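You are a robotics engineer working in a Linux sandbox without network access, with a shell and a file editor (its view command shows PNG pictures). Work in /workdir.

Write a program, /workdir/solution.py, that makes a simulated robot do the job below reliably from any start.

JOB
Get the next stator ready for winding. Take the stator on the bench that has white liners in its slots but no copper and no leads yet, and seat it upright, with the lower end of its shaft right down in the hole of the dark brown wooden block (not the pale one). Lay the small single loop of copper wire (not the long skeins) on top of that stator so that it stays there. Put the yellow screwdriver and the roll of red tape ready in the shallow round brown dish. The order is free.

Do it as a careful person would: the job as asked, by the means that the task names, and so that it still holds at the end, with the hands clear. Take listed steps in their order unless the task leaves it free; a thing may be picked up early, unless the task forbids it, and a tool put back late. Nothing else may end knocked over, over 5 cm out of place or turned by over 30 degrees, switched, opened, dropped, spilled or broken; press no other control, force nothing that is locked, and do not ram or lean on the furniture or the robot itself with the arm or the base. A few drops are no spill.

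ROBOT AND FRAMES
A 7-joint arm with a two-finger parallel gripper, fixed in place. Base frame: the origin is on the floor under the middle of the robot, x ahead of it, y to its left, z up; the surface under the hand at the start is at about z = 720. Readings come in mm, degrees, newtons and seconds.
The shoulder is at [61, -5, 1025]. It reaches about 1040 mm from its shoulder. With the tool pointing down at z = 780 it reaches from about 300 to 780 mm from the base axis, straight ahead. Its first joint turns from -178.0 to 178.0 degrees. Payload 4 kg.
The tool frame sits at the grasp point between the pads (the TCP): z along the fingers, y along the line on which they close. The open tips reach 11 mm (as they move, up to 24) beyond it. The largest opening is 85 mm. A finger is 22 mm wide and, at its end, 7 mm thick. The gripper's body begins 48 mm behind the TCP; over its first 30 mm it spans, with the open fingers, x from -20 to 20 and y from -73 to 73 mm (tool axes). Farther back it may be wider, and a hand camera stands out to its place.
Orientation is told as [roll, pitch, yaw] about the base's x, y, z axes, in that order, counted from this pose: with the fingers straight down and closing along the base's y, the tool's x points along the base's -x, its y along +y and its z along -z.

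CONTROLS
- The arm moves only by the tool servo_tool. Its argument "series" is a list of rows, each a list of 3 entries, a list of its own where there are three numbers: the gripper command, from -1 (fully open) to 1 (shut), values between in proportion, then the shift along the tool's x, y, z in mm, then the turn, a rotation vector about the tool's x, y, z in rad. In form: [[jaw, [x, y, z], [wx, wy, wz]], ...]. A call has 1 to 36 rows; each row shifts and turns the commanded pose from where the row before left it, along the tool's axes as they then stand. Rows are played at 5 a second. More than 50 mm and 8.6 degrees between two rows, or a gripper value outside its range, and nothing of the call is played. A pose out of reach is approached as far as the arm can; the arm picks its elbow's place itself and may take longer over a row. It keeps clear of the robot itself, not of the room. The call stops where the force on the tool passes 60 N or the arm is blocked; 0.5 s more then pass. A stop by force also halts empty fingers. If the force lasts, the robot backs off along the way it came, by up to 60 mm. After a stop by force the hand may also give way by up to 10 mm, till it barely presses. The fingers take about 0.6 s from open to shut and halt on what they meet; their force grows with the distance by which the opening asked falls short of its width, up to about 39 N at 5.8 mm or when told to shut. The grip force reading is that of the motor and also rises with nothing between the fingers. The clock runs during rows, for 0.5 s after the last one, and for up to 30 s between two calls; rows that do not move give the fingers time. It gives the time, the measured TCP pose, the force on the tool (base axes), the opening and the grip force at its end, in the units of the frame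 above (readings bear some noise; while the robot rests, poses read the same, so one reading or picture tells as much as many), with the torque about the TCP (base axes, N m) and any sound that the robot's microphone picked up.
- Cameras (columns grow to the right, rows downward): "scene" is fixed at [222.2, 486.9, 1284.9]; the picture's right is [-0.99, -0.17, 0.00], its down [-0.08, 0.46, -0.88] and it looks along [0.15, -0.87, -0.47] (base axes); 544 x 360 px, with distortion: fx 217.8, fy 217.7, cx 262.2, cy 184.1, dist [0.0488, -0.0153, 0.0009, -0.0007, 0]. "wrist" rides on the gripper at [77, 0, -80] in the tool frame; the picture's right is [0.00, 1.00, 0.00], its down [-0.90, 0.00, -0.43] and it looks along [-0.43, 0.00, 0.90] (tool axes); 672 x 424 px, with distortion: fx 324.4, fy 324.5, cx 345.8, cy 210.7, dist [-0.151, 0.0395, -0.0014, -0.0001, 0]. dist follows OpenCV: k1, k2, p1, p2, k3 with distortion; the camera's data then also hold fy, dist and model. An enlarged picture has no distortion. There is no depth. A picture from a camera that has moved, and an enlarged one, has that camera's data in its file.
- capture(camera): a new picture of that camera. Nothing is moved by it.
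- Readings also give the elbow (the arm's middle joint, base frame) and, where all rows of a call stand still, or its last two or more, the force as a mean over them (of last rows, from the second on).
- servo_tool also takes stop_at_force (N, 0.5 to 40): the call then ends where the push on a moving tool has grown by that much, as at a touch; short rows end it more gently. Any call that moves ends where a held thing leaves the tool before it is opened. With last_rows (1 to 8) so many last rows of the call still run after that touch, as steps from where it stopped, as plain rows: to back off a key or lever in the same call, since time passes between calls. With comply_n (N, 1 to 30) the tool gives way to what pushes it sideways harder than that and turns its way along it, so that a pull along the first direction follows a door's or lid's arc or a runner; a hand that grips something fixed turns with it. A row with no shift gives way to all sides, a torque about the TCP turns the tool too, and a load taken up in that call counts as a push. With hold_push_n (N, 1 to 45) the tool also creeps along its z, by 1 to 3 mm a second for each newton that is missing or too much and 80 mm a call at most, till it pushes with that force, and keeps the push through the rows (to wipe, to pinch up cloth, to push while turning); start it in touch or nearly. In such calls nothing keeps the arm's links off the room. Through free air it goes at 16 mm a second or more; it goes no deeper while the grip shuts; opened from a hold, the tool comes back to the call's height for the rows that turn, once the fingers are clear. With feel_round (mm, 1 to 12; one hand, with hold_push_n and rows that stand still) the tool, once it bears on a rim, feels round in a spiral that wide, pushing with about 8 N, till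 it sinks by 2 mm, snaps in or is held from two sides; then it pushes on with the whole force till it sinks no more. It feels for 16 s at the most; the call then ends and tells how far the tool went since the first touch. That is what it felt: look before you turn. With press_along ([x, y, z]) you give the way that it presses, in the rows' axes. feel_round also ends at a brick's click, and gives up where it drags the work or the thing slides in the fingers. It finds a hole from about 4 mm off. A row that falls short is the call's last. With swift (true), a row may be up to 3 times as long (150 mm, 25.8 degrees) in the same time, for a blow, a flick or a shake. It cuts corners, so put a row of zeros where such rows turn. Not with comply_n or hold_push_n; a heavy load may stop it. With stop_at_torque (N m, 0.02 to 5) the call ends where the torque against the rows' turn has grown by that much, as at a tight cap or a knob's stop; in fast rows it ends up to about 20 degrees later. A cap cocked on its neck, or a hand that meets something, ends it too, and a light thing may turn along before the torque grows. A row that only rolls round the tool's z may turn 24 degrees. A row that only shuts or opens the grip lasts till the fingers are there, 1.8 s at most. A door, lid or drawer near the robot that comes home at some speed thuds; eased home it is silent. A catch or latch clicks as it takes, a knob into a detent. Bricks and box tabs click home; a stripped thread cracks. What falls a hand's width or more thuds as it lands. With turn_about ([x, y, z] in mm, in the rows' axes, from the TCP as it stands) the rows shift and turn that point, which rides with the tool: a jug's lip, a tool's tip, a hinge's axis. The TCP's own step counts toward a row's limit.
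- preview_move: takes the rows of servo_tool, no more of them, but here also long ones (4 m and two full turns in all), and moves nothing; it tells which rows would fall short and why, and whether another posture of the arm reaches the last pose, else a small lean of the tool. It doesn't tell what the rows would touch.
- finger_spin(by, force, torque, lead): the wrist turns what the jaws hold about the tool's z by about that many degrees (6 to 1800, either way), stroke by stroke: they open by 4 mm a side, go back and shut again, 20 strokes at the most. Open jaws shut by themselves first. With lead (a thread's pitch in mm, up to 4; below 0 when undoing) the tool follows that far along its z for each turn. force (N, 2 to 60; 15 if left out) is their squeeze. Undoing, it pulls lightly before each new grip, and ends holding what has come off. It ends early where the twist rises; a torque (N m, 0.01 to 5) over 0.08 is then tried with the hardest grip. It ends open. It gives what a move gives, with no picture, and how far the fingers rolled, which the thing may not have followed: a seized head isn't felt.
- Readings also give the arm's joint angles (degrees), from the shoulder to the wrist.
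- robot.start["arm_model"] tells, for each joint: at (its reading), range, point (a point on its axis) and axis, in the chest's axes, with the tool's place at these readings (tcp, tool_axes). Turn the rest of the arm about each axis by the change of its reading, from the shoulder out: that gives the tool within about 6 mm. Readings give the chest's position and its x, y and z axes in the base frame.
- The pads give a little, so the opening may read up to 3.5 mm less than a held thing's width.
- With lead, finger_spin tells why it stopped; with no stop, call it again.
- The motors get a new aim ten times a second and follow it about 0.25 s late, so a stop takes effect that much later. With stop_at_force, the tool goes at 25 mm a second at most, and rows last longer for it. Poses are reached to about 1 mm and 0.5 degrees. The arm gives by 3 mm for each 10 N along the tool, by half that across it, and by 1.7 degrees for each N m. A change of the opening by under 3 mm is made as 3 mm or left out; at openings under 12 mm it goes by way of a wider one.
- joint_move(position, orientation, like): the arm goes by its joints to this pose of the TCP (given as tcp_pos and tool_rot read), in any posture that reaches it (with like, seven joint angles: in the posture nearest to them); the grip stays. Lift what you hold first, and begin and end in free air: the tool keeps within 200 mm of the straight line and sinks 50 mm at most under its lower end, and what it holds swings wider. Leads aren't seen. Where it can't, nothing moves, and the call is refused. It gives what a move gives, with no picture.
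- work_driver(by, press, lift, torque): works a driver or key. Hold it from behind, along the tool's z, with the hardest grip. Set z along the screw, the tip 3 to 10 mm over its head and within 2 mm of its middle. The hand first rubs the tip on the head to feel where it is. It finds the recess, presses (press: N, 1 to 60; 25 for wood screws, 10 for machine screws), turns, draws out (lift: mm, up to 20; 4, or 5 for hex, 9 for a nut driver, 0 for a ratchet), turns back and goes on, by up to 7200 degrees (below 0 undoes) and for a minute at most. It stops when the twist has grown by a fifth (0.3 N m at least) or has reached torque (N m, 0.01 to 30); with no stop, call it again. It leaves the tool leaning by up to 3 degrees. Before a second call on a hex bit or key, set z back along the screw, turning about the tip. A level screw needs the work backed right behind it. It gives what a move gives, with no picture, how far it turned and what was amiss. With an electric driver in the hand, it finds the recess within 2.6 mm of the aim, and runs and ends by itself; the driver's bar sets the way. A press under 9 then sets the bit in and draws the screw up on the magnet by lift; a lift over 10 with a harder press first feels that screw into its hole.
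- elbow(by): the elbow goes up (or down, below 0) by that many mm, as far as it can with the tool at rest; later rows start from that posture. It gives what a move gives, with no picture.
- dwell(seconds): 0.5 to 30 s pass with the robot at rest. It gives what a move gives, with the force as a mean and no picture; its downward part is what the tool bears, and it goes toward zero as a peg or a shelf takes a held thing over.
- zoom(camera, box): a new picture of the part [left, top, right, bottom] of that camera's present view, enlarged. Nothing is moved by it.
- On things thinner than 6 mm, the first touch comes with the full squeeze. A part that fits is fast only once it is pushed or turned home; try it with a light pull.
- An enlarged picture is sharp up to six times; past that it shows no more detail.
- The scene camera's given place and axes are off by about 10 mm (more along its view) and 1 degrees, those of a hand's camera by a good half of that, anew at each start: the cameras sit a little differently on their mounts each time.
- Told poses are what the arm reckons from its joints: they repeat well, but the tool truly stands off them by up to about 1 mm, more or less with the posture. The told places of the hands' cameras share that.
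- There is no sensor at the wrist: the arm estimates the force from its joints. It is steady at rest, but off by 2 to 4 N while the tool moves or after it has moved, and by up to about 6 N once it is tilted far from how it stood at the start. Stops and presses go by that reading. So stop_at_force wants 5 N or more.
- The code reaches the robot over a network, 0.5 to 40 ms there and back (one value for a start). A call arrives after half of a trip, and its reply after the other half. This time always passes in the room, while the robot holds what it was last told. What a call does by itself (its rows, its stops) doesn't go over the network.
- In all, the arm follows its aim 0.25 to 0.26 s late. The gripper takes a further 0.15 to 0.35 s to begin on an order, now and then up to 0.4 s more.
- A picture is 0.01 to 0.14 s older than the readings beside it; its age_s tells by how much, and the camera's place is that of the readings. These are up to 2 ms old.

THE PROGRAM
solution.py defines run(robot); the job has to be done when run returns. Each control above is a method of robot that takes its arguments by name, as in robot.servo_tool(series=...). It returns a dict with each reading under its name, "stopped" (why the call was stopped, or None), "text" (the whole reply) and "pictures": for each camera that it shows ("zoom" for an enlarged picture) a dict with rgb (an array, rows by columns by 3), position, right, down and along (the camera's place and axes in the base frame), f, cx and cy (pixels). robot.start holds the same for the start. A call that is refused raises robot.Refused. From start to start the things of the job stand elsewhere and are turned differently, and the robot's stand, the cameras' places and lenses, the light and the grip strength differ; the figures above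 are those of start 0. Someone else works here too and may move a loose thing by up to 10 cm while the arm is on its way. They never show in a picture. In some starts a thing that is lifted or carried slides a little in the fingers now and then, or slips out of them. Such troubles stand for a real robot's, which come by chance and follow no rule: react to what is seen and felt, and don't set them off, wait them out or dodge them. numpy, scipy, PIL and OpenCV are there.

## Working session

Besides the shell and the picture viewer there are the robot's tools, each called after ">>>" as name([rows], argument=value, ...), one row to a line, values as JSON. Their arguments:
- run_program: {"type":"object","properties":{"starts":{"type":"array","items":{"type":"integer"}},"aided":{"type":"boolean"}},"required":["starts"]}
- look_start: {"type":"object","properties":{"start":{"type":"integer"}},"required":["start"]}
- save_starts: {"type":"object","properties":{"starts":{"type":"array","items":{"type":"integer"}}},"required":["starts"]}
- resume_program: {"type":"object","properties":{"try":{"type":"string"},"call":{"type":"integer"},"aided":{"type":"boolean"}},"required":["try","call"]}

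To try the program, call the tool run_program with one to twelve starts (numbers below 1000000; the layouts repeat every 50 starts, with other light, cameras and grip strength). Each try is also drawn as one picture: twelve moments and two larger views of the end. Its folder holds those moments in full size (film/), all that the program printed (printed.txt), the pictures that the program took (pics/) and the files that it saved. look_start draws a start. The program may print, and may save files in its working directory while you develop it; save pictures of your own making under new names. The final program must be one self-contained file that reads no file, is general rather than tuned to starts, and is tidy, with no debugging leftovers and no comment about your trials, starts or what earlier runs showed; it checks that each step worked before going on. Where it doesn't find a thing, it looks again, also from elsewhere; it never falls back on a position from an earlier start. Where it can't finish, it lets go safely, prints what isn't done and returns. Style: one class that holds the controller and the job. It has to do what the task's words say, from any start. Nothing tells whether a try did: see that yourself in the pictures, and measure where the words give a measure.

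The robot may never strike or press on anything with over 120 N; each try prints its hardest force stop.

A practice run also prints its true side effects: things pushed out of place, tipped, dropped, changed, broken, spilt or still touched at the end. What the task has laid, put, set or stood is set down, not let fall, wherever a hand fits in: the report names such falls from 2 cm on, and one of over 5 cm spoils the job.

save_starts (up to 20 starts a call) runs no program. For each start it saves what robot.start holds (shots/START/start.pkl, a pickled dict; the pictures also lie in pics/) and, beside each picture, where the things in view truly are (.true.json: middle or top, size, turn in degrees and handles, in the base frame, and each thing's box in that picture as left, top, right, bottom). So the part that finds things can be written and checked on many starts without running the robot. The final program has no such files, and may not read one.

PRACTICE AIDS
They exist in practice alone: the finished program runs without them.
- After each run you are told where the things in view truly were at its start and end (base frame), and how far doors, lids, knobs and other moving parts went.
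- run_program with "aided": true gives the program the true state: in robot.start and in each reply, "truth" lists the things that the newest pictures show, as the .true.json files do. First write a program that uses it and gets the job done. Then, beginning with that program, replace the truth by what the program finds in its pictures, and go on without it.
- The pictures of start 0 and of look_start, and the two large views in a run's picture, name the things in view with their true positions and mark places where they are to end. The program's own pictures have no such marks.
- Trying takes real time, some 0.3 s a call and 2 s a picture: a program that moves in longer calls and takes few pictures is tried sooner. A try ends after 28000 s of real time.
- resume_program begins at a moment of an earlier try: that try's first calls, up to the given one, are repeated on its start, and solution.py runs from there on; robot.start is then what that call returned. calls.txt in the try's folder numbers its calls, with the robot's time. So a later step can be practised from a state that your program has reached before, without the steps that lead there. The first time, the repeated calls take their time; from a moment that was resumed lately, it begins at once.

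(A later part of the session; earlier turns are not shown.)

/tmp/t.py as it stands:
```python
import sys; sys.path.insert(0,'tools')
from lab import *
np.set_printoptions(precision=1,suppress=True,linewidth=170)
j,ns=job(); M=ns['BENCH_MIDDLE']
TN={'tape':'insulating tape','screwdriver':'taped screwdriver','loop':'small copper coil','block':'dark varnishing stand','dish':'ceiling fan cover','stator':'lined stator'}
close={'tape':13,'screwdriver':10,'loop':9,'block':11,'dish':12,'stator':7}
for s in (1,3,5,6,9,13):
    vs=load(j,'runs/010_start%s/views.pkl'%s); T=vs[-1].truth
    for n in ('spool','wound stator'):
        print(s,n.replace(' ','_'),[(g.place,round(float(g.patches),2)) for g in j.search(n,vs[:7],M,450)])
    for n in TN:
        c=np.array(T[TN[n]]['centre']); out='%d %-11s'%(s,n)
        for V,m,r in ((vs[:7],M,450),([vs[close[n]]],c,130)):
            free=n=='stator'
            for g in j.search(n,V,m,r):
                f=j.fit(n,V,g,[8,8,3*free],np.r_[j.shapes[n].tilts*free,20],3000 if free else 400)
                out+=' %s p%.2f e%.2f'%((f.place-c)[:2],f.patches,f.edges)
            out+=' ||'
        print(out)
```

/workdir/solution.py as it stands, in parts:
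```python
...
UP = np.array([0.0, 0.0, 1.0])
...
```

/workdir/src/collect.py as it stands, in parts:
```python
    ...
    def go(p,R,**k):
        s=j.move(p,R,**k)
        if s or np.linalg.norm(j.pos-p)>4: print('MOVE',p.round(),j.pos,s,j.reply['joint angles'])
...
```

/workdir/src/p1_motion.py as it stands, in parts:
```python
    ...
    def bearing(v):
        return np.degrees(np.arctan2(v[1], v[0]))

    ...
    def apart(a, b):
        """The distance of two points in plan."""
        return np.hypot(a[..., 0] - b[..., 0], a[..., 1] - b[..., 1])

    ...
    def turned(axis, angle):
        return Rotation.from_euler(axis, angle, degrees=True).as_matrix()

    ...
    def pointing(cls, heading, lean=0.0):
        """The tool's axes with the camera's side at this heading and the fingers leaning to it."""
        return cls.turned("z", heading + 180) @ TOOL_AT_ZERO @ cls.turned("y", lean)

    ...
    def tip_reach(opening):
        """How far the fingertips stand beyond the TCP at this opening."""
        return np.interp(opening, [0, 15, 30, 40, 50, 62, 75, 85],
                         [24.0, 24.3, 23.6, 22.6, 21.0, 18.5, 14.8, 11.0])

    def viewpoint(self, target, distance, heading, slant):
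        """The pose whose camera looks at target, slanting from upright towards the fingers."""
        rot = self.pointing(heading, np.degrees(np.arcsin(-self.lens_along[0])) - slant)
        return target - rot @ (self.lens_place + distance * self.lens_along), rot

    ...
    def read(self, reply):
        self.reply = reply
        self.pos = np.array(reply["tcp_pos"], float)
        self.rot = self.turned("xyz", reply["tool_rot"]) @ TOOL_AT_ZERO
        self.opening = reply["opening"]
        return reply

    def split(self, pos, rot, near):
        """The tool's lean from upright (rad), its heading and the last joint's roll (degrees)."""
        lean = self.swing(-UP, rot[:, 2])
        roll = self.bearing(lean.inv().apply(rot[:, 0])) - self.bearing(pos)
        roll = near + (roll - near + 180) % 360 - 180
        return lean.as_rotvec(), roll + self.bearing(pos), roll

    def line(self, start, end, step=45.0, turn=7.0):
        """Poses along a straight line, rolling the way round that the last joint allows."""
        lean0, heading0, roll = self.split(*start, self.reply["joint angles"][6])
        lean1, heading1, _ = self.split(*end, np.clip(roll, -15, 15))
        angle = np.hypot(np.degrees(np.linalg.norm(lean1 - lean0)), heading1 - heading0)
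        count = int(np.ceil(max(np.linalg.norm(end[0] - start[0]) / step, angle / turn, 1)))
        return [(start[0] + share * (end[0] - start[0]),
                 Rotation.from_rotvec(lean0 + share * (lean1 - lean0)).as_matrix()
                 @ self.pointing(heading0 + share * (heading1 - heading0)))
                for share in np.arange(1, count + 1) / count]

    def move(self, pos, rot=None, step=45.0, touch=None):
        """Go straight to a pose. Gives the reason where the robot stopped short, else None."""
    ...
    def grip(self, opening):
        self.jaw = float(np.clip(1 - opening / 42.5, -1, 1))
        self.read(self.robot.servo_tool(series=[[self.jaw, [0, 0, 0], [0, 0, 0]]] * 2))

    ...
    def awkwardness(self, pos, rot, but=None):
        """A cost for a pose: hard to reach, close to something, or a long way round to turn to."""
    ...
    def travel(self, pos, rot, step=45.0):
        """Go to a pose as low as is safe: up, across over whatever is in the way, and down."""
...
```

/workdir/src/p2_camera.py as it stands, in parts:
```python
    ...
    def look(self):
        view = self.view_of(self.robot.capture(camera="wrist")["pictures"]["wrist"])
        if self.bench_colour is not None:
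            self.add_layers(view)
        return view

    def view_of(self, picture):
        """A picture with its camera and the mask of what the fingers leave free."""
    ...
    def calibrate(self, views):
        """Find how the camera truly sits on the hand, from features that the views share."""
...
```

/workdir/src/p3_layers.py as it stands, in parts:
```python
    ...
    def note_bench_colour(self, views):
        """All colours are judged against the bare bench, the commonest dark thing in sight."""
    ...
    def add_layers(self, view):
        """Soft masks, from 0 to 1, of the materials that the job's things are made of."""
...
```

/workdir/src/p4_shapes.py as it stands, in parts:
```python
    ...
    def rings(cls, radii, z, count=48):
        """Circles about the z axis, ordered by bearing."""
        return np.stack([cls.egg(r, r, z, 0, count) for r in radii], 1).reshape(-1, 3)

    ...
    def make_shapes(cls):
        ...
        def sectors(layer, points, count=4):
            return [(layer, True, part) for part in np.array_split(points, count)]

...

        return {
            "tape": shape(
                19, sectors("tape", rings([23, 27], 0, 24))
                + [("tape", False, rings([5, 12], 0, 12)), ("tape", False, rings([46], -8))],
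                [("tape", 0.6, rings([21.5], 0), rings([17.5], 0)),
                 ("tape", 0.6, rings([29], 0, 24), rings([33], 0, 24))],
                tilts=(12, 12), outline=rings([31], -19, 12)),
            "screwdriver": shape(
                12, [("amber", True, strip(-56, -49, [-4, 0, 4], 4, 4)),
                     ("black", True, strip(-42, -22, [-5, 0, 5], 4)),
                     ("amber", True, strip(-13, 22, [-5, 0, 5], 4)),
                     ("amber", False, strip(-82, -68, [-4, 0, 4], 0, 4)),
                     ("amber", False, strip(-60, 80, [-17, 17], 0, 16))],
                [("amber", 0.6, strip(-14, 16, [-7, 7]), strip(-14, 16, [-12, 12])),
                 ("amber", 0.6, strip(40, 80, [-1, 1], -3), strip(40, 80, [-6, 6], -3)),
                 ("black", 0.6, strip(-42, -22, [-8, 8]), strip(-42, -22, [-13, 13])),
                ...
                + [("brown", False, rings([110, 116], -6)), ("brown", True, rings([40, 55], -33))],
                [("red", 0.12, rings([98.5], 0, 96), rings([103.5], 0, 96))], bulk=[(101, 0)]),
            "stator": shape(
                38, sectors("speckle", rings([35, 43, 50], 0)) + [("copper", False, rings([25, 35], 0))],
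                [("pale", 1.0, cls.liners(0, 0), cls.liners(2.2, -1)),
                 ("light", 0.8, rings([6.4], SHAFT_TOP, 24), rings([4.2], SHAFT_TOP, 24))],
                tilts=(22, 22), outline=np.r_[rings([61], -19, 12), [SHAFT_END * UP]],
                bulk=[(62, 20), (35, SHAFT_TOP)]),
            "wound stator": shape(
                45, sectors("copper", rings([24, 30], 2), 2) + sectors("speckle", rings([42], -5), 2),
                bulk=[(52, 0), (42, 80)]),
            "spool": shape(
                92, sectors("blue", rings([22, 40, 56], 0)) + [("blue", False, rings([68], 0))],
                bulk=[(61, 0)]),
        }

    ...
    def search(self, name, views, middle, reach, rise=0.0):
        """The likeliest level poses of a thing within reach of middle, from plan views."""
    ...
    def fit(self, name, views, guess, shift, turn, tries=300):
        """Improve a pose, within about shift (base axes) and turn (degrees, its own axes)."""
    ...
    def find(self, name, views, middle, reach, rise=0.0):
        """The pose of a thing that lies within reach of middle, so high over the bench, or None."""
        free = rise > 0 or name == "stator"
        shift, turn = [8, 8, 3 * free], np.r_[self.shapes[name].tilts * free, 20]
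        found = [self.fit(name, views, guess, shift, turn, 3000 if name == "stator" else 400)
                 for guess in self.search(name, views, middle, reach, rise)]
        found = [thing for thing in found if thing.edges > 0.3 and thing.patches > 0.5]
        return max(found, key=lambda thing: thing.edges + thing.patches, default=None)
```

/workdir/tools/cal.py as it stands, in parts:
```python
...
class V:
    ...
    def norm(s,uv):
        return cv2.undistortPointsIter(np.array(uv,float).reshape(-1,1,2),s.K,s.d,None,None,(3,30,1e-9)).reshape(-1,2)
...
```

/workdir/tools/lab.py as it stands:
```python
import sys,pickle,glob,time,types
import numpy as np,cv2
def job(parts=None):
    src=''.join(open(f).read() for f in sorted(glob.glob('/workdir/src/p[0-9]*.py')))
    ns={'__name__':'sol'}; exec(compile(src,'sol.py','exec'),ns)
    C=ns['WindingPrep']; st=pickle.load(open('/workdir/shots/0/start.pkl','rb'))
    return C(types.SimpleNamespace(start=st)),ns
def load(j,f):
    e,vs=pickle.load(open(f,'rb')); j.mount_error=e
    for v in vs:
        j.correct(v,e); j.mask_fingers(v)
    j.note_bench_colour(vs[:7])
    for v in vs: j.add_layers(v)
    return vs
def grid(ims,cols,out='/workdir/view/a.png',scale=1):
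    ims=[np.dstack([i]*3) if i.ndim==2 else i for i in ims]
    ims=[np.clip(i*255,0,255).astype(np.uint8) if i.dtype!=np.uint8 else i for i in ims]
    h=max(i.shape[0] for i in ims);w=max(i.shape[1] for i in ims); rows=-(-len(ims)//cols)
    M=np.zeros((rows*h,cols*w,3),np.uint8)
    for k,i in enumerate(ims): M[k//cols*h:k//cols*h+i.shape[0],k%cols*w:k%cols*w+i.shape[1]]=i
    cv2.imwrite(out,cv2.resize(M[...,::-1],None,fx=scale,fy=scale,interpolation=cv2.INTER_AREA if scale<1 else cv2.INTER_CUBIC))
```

View /workdir/view/a.png

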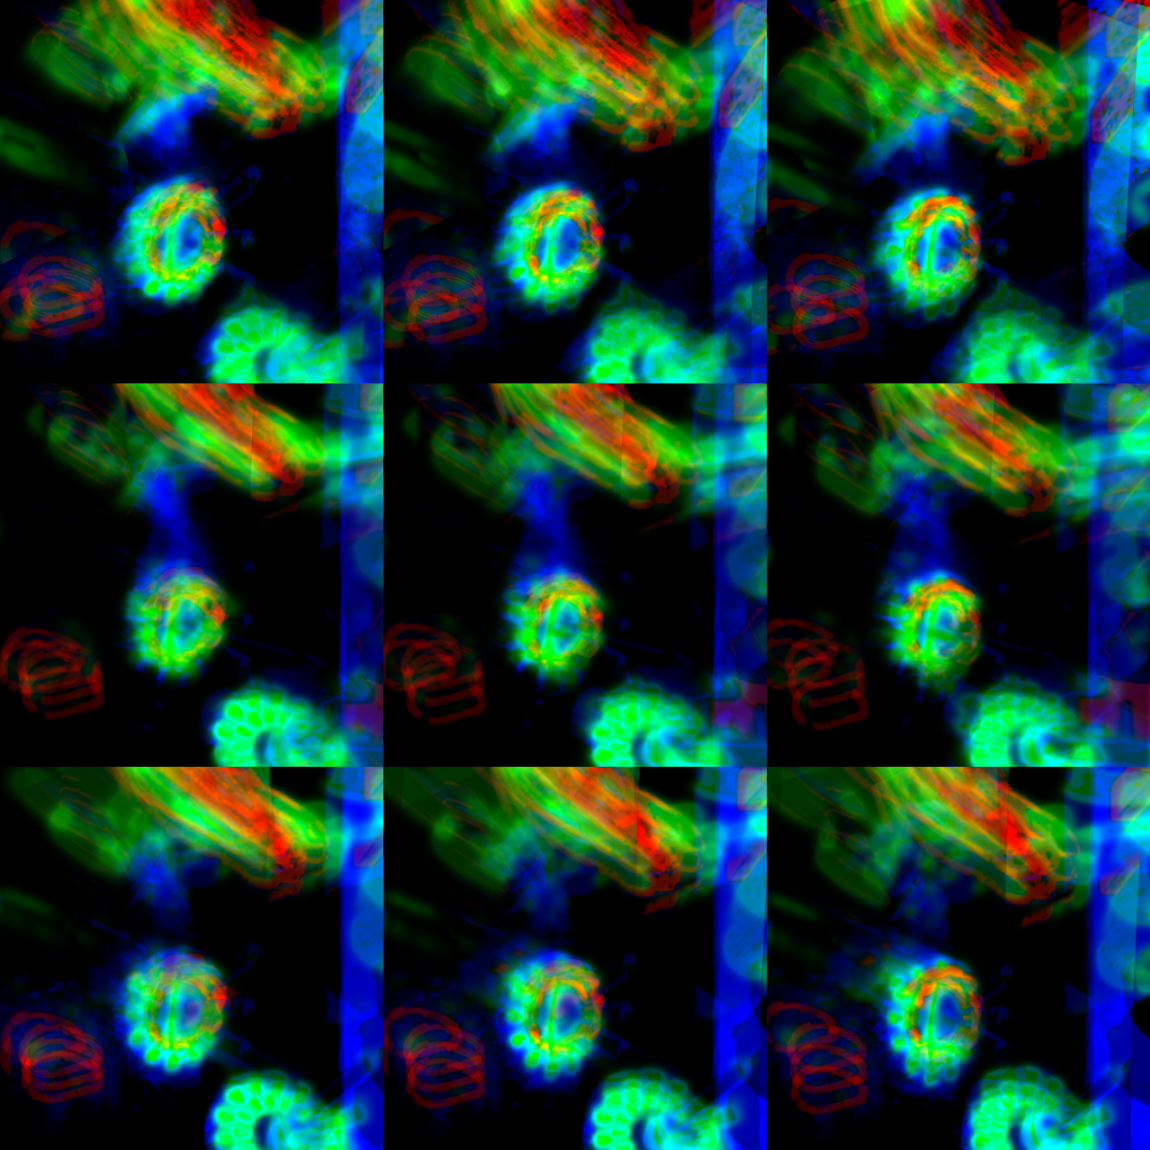

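```bash
cd /workdir; python3 - <<'E'
s=open('/workdir/src/p4_shapes.py').read()
s=s.replace('''                45, sectors("copper", rings([24, 30], 2), 2) + sectors("speckle", rings([42], -5), 2),
''','''                45, sectors("speckle", rings([30, 42], -5), 2)
                + [("copper", True, rings([26, 32], 3)), ("black", True, rings([6, 14], 0)),
                   ("speckle", False, rings([58, 64], -5))],
''')
s=s.replace('''        found = [thing for thing in found if thing.edges > 0.3 and thing.patches > 0.5]
''','''        found = [self.fit(name, views, thing, np.divide(shift, 3), turn / 5) for thing in found]
        found = [thing for thing in found if thing.edges > 0.33 and thing.patches > 0.5]
''')
open('/workdir/src/p4_shapes.py','w').write(s)
E
cat > src/p5_job.py <<'E'

    # ------------------------------------------------------------------ looking for things

    def look_over_bench(self):
        views = []
        for x, y, distance, heading, slant in SURVEY:
            self.travel(*self.viewpoint(np.array([x, y, BENCH]), distance, heading, slant))
            views.append(self.look())
        return views

    def survey(self):
        """Look over the bench, calibrate the camera and note where everything lies."""
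        views = [self.view_of(self.robot.start["pictures"]["wrist"])]
        side = np.sign(self.reply["joint angles"][6])
        self.travel(*self.viewpoint(np.array([600.0, -60.0, BENCH]), 420, side * 120, 25))
        views += [self.look()] + self.look_over_bench()
        self.calibrate(views)
        self.note_bench_colour(views)
        for view in views:
            self.add_layers(view)
        for name in ("spool", "wound stator"):
            for thing in self.search(name, views, BENCH_MIDDLE, 450)[:1]:
                if thing.patches > 0.5:
                    self.things[name] = thing
        for name in ("dish", "block", "stator", "tape", "screwdriver", "loop"):
            self.note(name, views, BENCH_MIDDLE, 450)

    def note(self, name, views, middle, reach):
        """Look for a thing in these views, on the bench or where it belongs, and remember it."""
        found = [self.find(name, views, middle, reach)]
        home, rise = HOMES.get(name, (None, 0))
        if home in self.things and self.apart(self.things[home].place, middle) < reach + 60:
            found.append(self.find(name, views, self.things[home].place, 70, rise))
        found = [thing for thing in found if thing]
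        if found:
            self.things[name] = max(found, key=lambda thing: thing.edges + thing.patches)
        return bool(found)

    def overlook(self, target, distance):
        """Take a picture of a place from wherever is handiest."""
        poses = [(abs(slant - 10) * 0.4, self.viewpoint(target, distance, heading, slant))
                 for heading in range(0, 360, 20) for slant in (25, 10, -5, -20)]
        self.travel(*min(poses, key=lambda p: p[0] + self.awkwardness(*p[1]))[1])
        return self.look()

    def locate(self, name):
        """Find a thing afresh, with an empty hand: where it last was, then all over the bench."""
        self.grip(85)
        if name in self.things:
            last = self.things[name].place
            for distance in (270, 400):
                if self.note(name, [self.overlook(last, distance)], last, distance * 0.55):
                    return self.things[name]
            del self.things[name]
        views = self.look_over_bench()
        for some in [views] + [[view] for view in views]:
            if self.note(name, some, BENCH_MIDDLE, 450):
                last = self.things.pop(name).place
                if self.note(name, [self.overlook(last, 270)], last, 130):
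                    return self.things[name]
        raise RuntimeError(f"the {name} is not to be found")

    def hover(self, name, plan):
        """Go to where plan(thing) says and look, till the thing is seen to stay put.

        The plan gives the pose to look from, and the pose to go on to, which is returned.
        """
        for _ in range(5):
            last = self.things[name]
            self.travel(*plan(last)[0])
            view = self.look()
            self.check_hold(view)
            if not self.note(name, [view], last.place, 130):
                if self.held:
                    self.find_while_carrying(name)
                else:
                    self.locate(name)
            elif np.linalg.norm(self.things[name].place - last.place) < 12:
                return plan(self.things[name])[1]
        raise RuntimeError(f"the {name} was not seen to lie still")

    def find_while_carrying(self, name):
        """Look for a thing from higher up and to either side, without tilting what is held."""
        last, pos = self.things[name].place, self.pos
        for side in (0, 90, -90):
            self.travel(pos + 80 * UP + side * self.rot[:, 1], self.rot)
            if self.note(name, [self.look()], last, 150):
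                return
        raise RuntimeError(f"the {name} is not to be seen")

    # ------------------------------------------------------------------ holding things

    def take(self, name, thing):
        """Note that the hand now holds this thing, and how."""
        self.held = SimpleNamespace(name=name, place=self.rot.T @ (thing.place - self.pos),
                                    rot=self.rot.T @ thing.rot, width=self.opening)
        self.things.pop(thing.name)

    def in_hand(self):
        """Where the held thing is, in the base frame."""
        return SimpleNamespace(place=self.pos + self.rot @ self.held.place,
                               rot=self.rot @ self.held.rot)

    def tool_for(self, place, rot):
        """The tool's pose that brings the held thing to this pose."""
        tool = rot @ self.held.rot.T
        return place - tool @ self.held.place, tool

    def check_hold(self, view=None):
        """Make sure that the thing is still in the hand; with a view, see how it now sits."""
        if not self.held:
            return
        name, last = self.held.name, self.in_hand()
        lost = self.opening < self.held.width - 6
        if view and not lost:
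            turn = np.r_[self.shapes[name].tilts * 0.6, 8]
            seen = self.fit(name, [view], last, [6, 6, 6], turn, 1500)
            seen = self.fit(name, [view], seen, [2, 2, 2], turn / 4)
            lost = seen.edges < 0.2
            if not lost:
                self.held.place = self.rot.T @ (seen.place - self.pos)
                self.held.rot = self.rot.T @ seen.rot
        if lost:
            raise RuntimeError(f"the {name} has slipped out of the fingers")

    def release(self, opening, back):
        """Open the fingers and draw them back from the thing, which stays where it is."""
        thing = self.in_hand()
        thing.name = self.held.name.split()[-1]
        self.grip(opening)
        self.held = None
        self.go(self.pos + back, step=15)
        self.things[thing.name] = thing

    def hover_to_pinch(self, name, headings, tips, width):
        """Hover over a flat thing, and give the pose with the fingertips at tips(thing)."""
        def poses(thing, heading, lean):
            rot = self.pointing(self.bearing(thing.rot[:, 0]) * (name != "tape") + heading, lean)
            pos = tips(thing) + 11 * abs(rot[2, 0]) * UP - self.tip_reach(width) * rot[:, 2]
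            return (pos - 60 * rot[:, 2], rot), (pos, rot)

        def plan(thing):
            options = [(abs(lean) * 2, poses(thing, heading, lean))
                       for heading in headings for lean in (0, 7, -7, 14, -14, 21, -21, 28, -28)]
            return min(options, key=lambda o: o[0] + self.awkwardness(*o[1][1]))[1]

        self.grip(85)
        return self.hover(name, plan)

    def pinch(self, name, pose, opening, width):
        """Go down round a rigid thing, grip it and lift it."""
        self.grip(opening)
        self.go(pose[0] - 35 * pose[1][:, 2], pose[1])
        if self.move(*pose, touch=8) and np.linalg.norm(self.pos - pose[0]) > 4:
            raise RuntimeError(f"the fingers met something over the {name}")
        self.grip(0)
        if abs(self.opening - width) > 6:
            raise RuntimeError(f"the fingers missed the {name}")
        self.take(name, self.things[name])
        self.go(self.pos + 30 * UP, step=10)
        self.check_hold()

    def set_down(self, pos, rot, early):
        """Lower the held thing to a pose; it may touch up to early mm sooner."""
        self.go(pos + (early + 6) * UP, rot, step=10)
        self.check_hold()
        self.move(pos, rot, step=3, touch=5)
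        self.check_hold()
        if self.pos[2] - pos[2] > early:
            self.go(self.pos + 30 * UP, step=10)
            return False
        return True

    # ------------------------------------------------------------------ the dish

    def lay_in_dish(self, offset, rise, pitch, opening):
        """Set the held thing down beside the dish's middle, away from what is in it already.

        The thing's x axis is tilted up by pitch, and offset is along and across that axis.
        """
        def poses(dish, bearing, side, spin):
            frame = self.turned("z", bearing)
            place = dish.place + frame @ [offset[0], side * offset[1], rise - 40]
            rot = frame @ self.turned("y", -pitch)
            rot = rot @ self.turned("z", spin - self.bearing(self.upright_hold()[:, 0]) * (pitch == 0))
            return place, rot

        name = self.held.name
        dish = self.things["dish"]
        others = [thing.place + s * thing.rot[:, 0] for other, thing in self.things.items()
                  if other in ("tape", "screwdriver") and self.apart(thing.place, dish.place) < 90
                  for s in ((0,) if other == "tape" else (-60, -30, 0, 30, 60))]
E
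python3 /tmp/t.py | sort -k2,2 -s | grep -E "spool|wound|screwd"
```

```text
1 screwdriver [-32.6 -11.2] p0.87 e0.54 [319.   81.5] p0.60 e0.08 [-91.9 -36.9] p0.60 e0.31 || [-31.8 -12.1] p0.91 e0.74 [-91.4 -37.1] p0.62 e0.54 [-23.4  -8.8] p0.40 e0.33 ||
3 screwdriver [-31.7 -13. ] p0.84 e0.46 [304.9 136.9] p0.60 e0.08 [358.6 180.3] p0.57 e0.14 || [-30.7 -11.7] p0.90 e0.74 [-92.6 -33.2] p0.51 e0.56 [ -1.7 -10.9] p0.37 e0.25 ||
5 screwdriver [-32.1 -12.1] p0.84 e0.59 [-91.8 -37.2] p0.56 e0.35 [321.8  96.8] p0.58 e0.11 || [-32.3 -12. ] p0.85 e0.73 [-93.1 -35.2] p0.45 e0.54 [-93.1 -35.3] p0.44 e0.54 ||
6 screwdriver [-32.6 -11.7] p0.84 e0.57 [-92.5 -36.5] p0.59 e0.34 [331.9  82.7] p0.56 e0.12 || [-31.9 -11.5] p0.86 e0.73 [-92.6 -34.7] p0.49 e0.55 [26.9  4.5] p0.46 e0.17 ||
9 screwdriver [-31.9 -11.7] p0.88 e0.57 [361.4 125.9] p0.58 e0.10 [359.6 166.6] p0.64 e0.06 || [-31.4 -12.2] p0.92 e0.75 [-93.3 -34.2] p0.54 e0.57 [-93.3 -34.2] p0.54 e0.57 ||
13 screwdriver [-33.3 -11.9] p0.84 e0.58 [309.6 125.9] p0.61 e0.09 [313.2  68.3] p0.61 e0.09 || [-32.6 -12.5] p0.88 e0.73 [-93.6 -34.4] p0.50 e0.55 [ -3.5 -10. ] p0.40 e0.21 ||
1 spool [(array([885., 155., 812.]), 0.84), (array([862.5, 142.5, 812. ]), 0.7), (array([905., 140., 812.]), 0.67)]
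3 spool [(array([885. , 152.5, 812. ]), 0.86), (array([910., 150., 812.]), 0.7), (array([860. , 147.5, 812. ]), 0.7)]
5 spool [(array([885. , 152.5, 812. ]), 0.87), (array([860. , 147.5, 812. ]), 0.69), (array([910. , 152.5, 812. ]), 0.68)]
6 spool [(array([882.5, 230. , 812. ]), 0.7), (array([857.5, 227.5, 812. ]), 0.64), (array([907.5, 230. , 812. ]), 0.6)]
9 spool [(array([885. , 152.5, 812. ]), 0.85), (array([860., 145., 812.]), 0.69), (array([900. , 172.5, 812. ]), 0.66)]
13 spool [(array([887.5, 202.5, 812. ]), 0.85), (array([862.5, 200. , 812. ]), 0.67), (array([880. , 177.5, 812. ]), 0.65)]
1 wound_stator [(array([815. , -72.5, 765. ]), 0.6), (array([1030., -270.,  765.]), 0.48), (array([1055., -275.,  765.]), 0.44)]
3 wound_stator [(array([820. , -82.5, 765. ]), 0.55), (array([1017.5, -270. ,  765. ]), 0.48), (array([1042.5, -277.5,  765. ]), 0.45)]
5 wound_stator [(array([817.5, -75. , 765. ]), 0.49), (array([ 370., -145.,  765.]), 0.46), (array([1070., -325.,  765.]), 0.46)]
6 wound_stator [(array([820.,  25., 765.]), 0.52), (array([1055. , -337.5,  765. ]), 0.47), (array([347.5, -65. , 765. ]), 0.43)]
9 wound_stator [(array([817.5, -70. , 765. ]), 0.55), (array([1032.5, -270. ,  765. ]), 0.49), (array([1070.,   65.,  765.]), 0.48)]
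13 wound_stator [(array([817.5, -30. , 765. ]), 0.53), (array([335., -85., 765.]), 0.42), (array([1052.5, -275. ,  765. ]), 0.41)]
```

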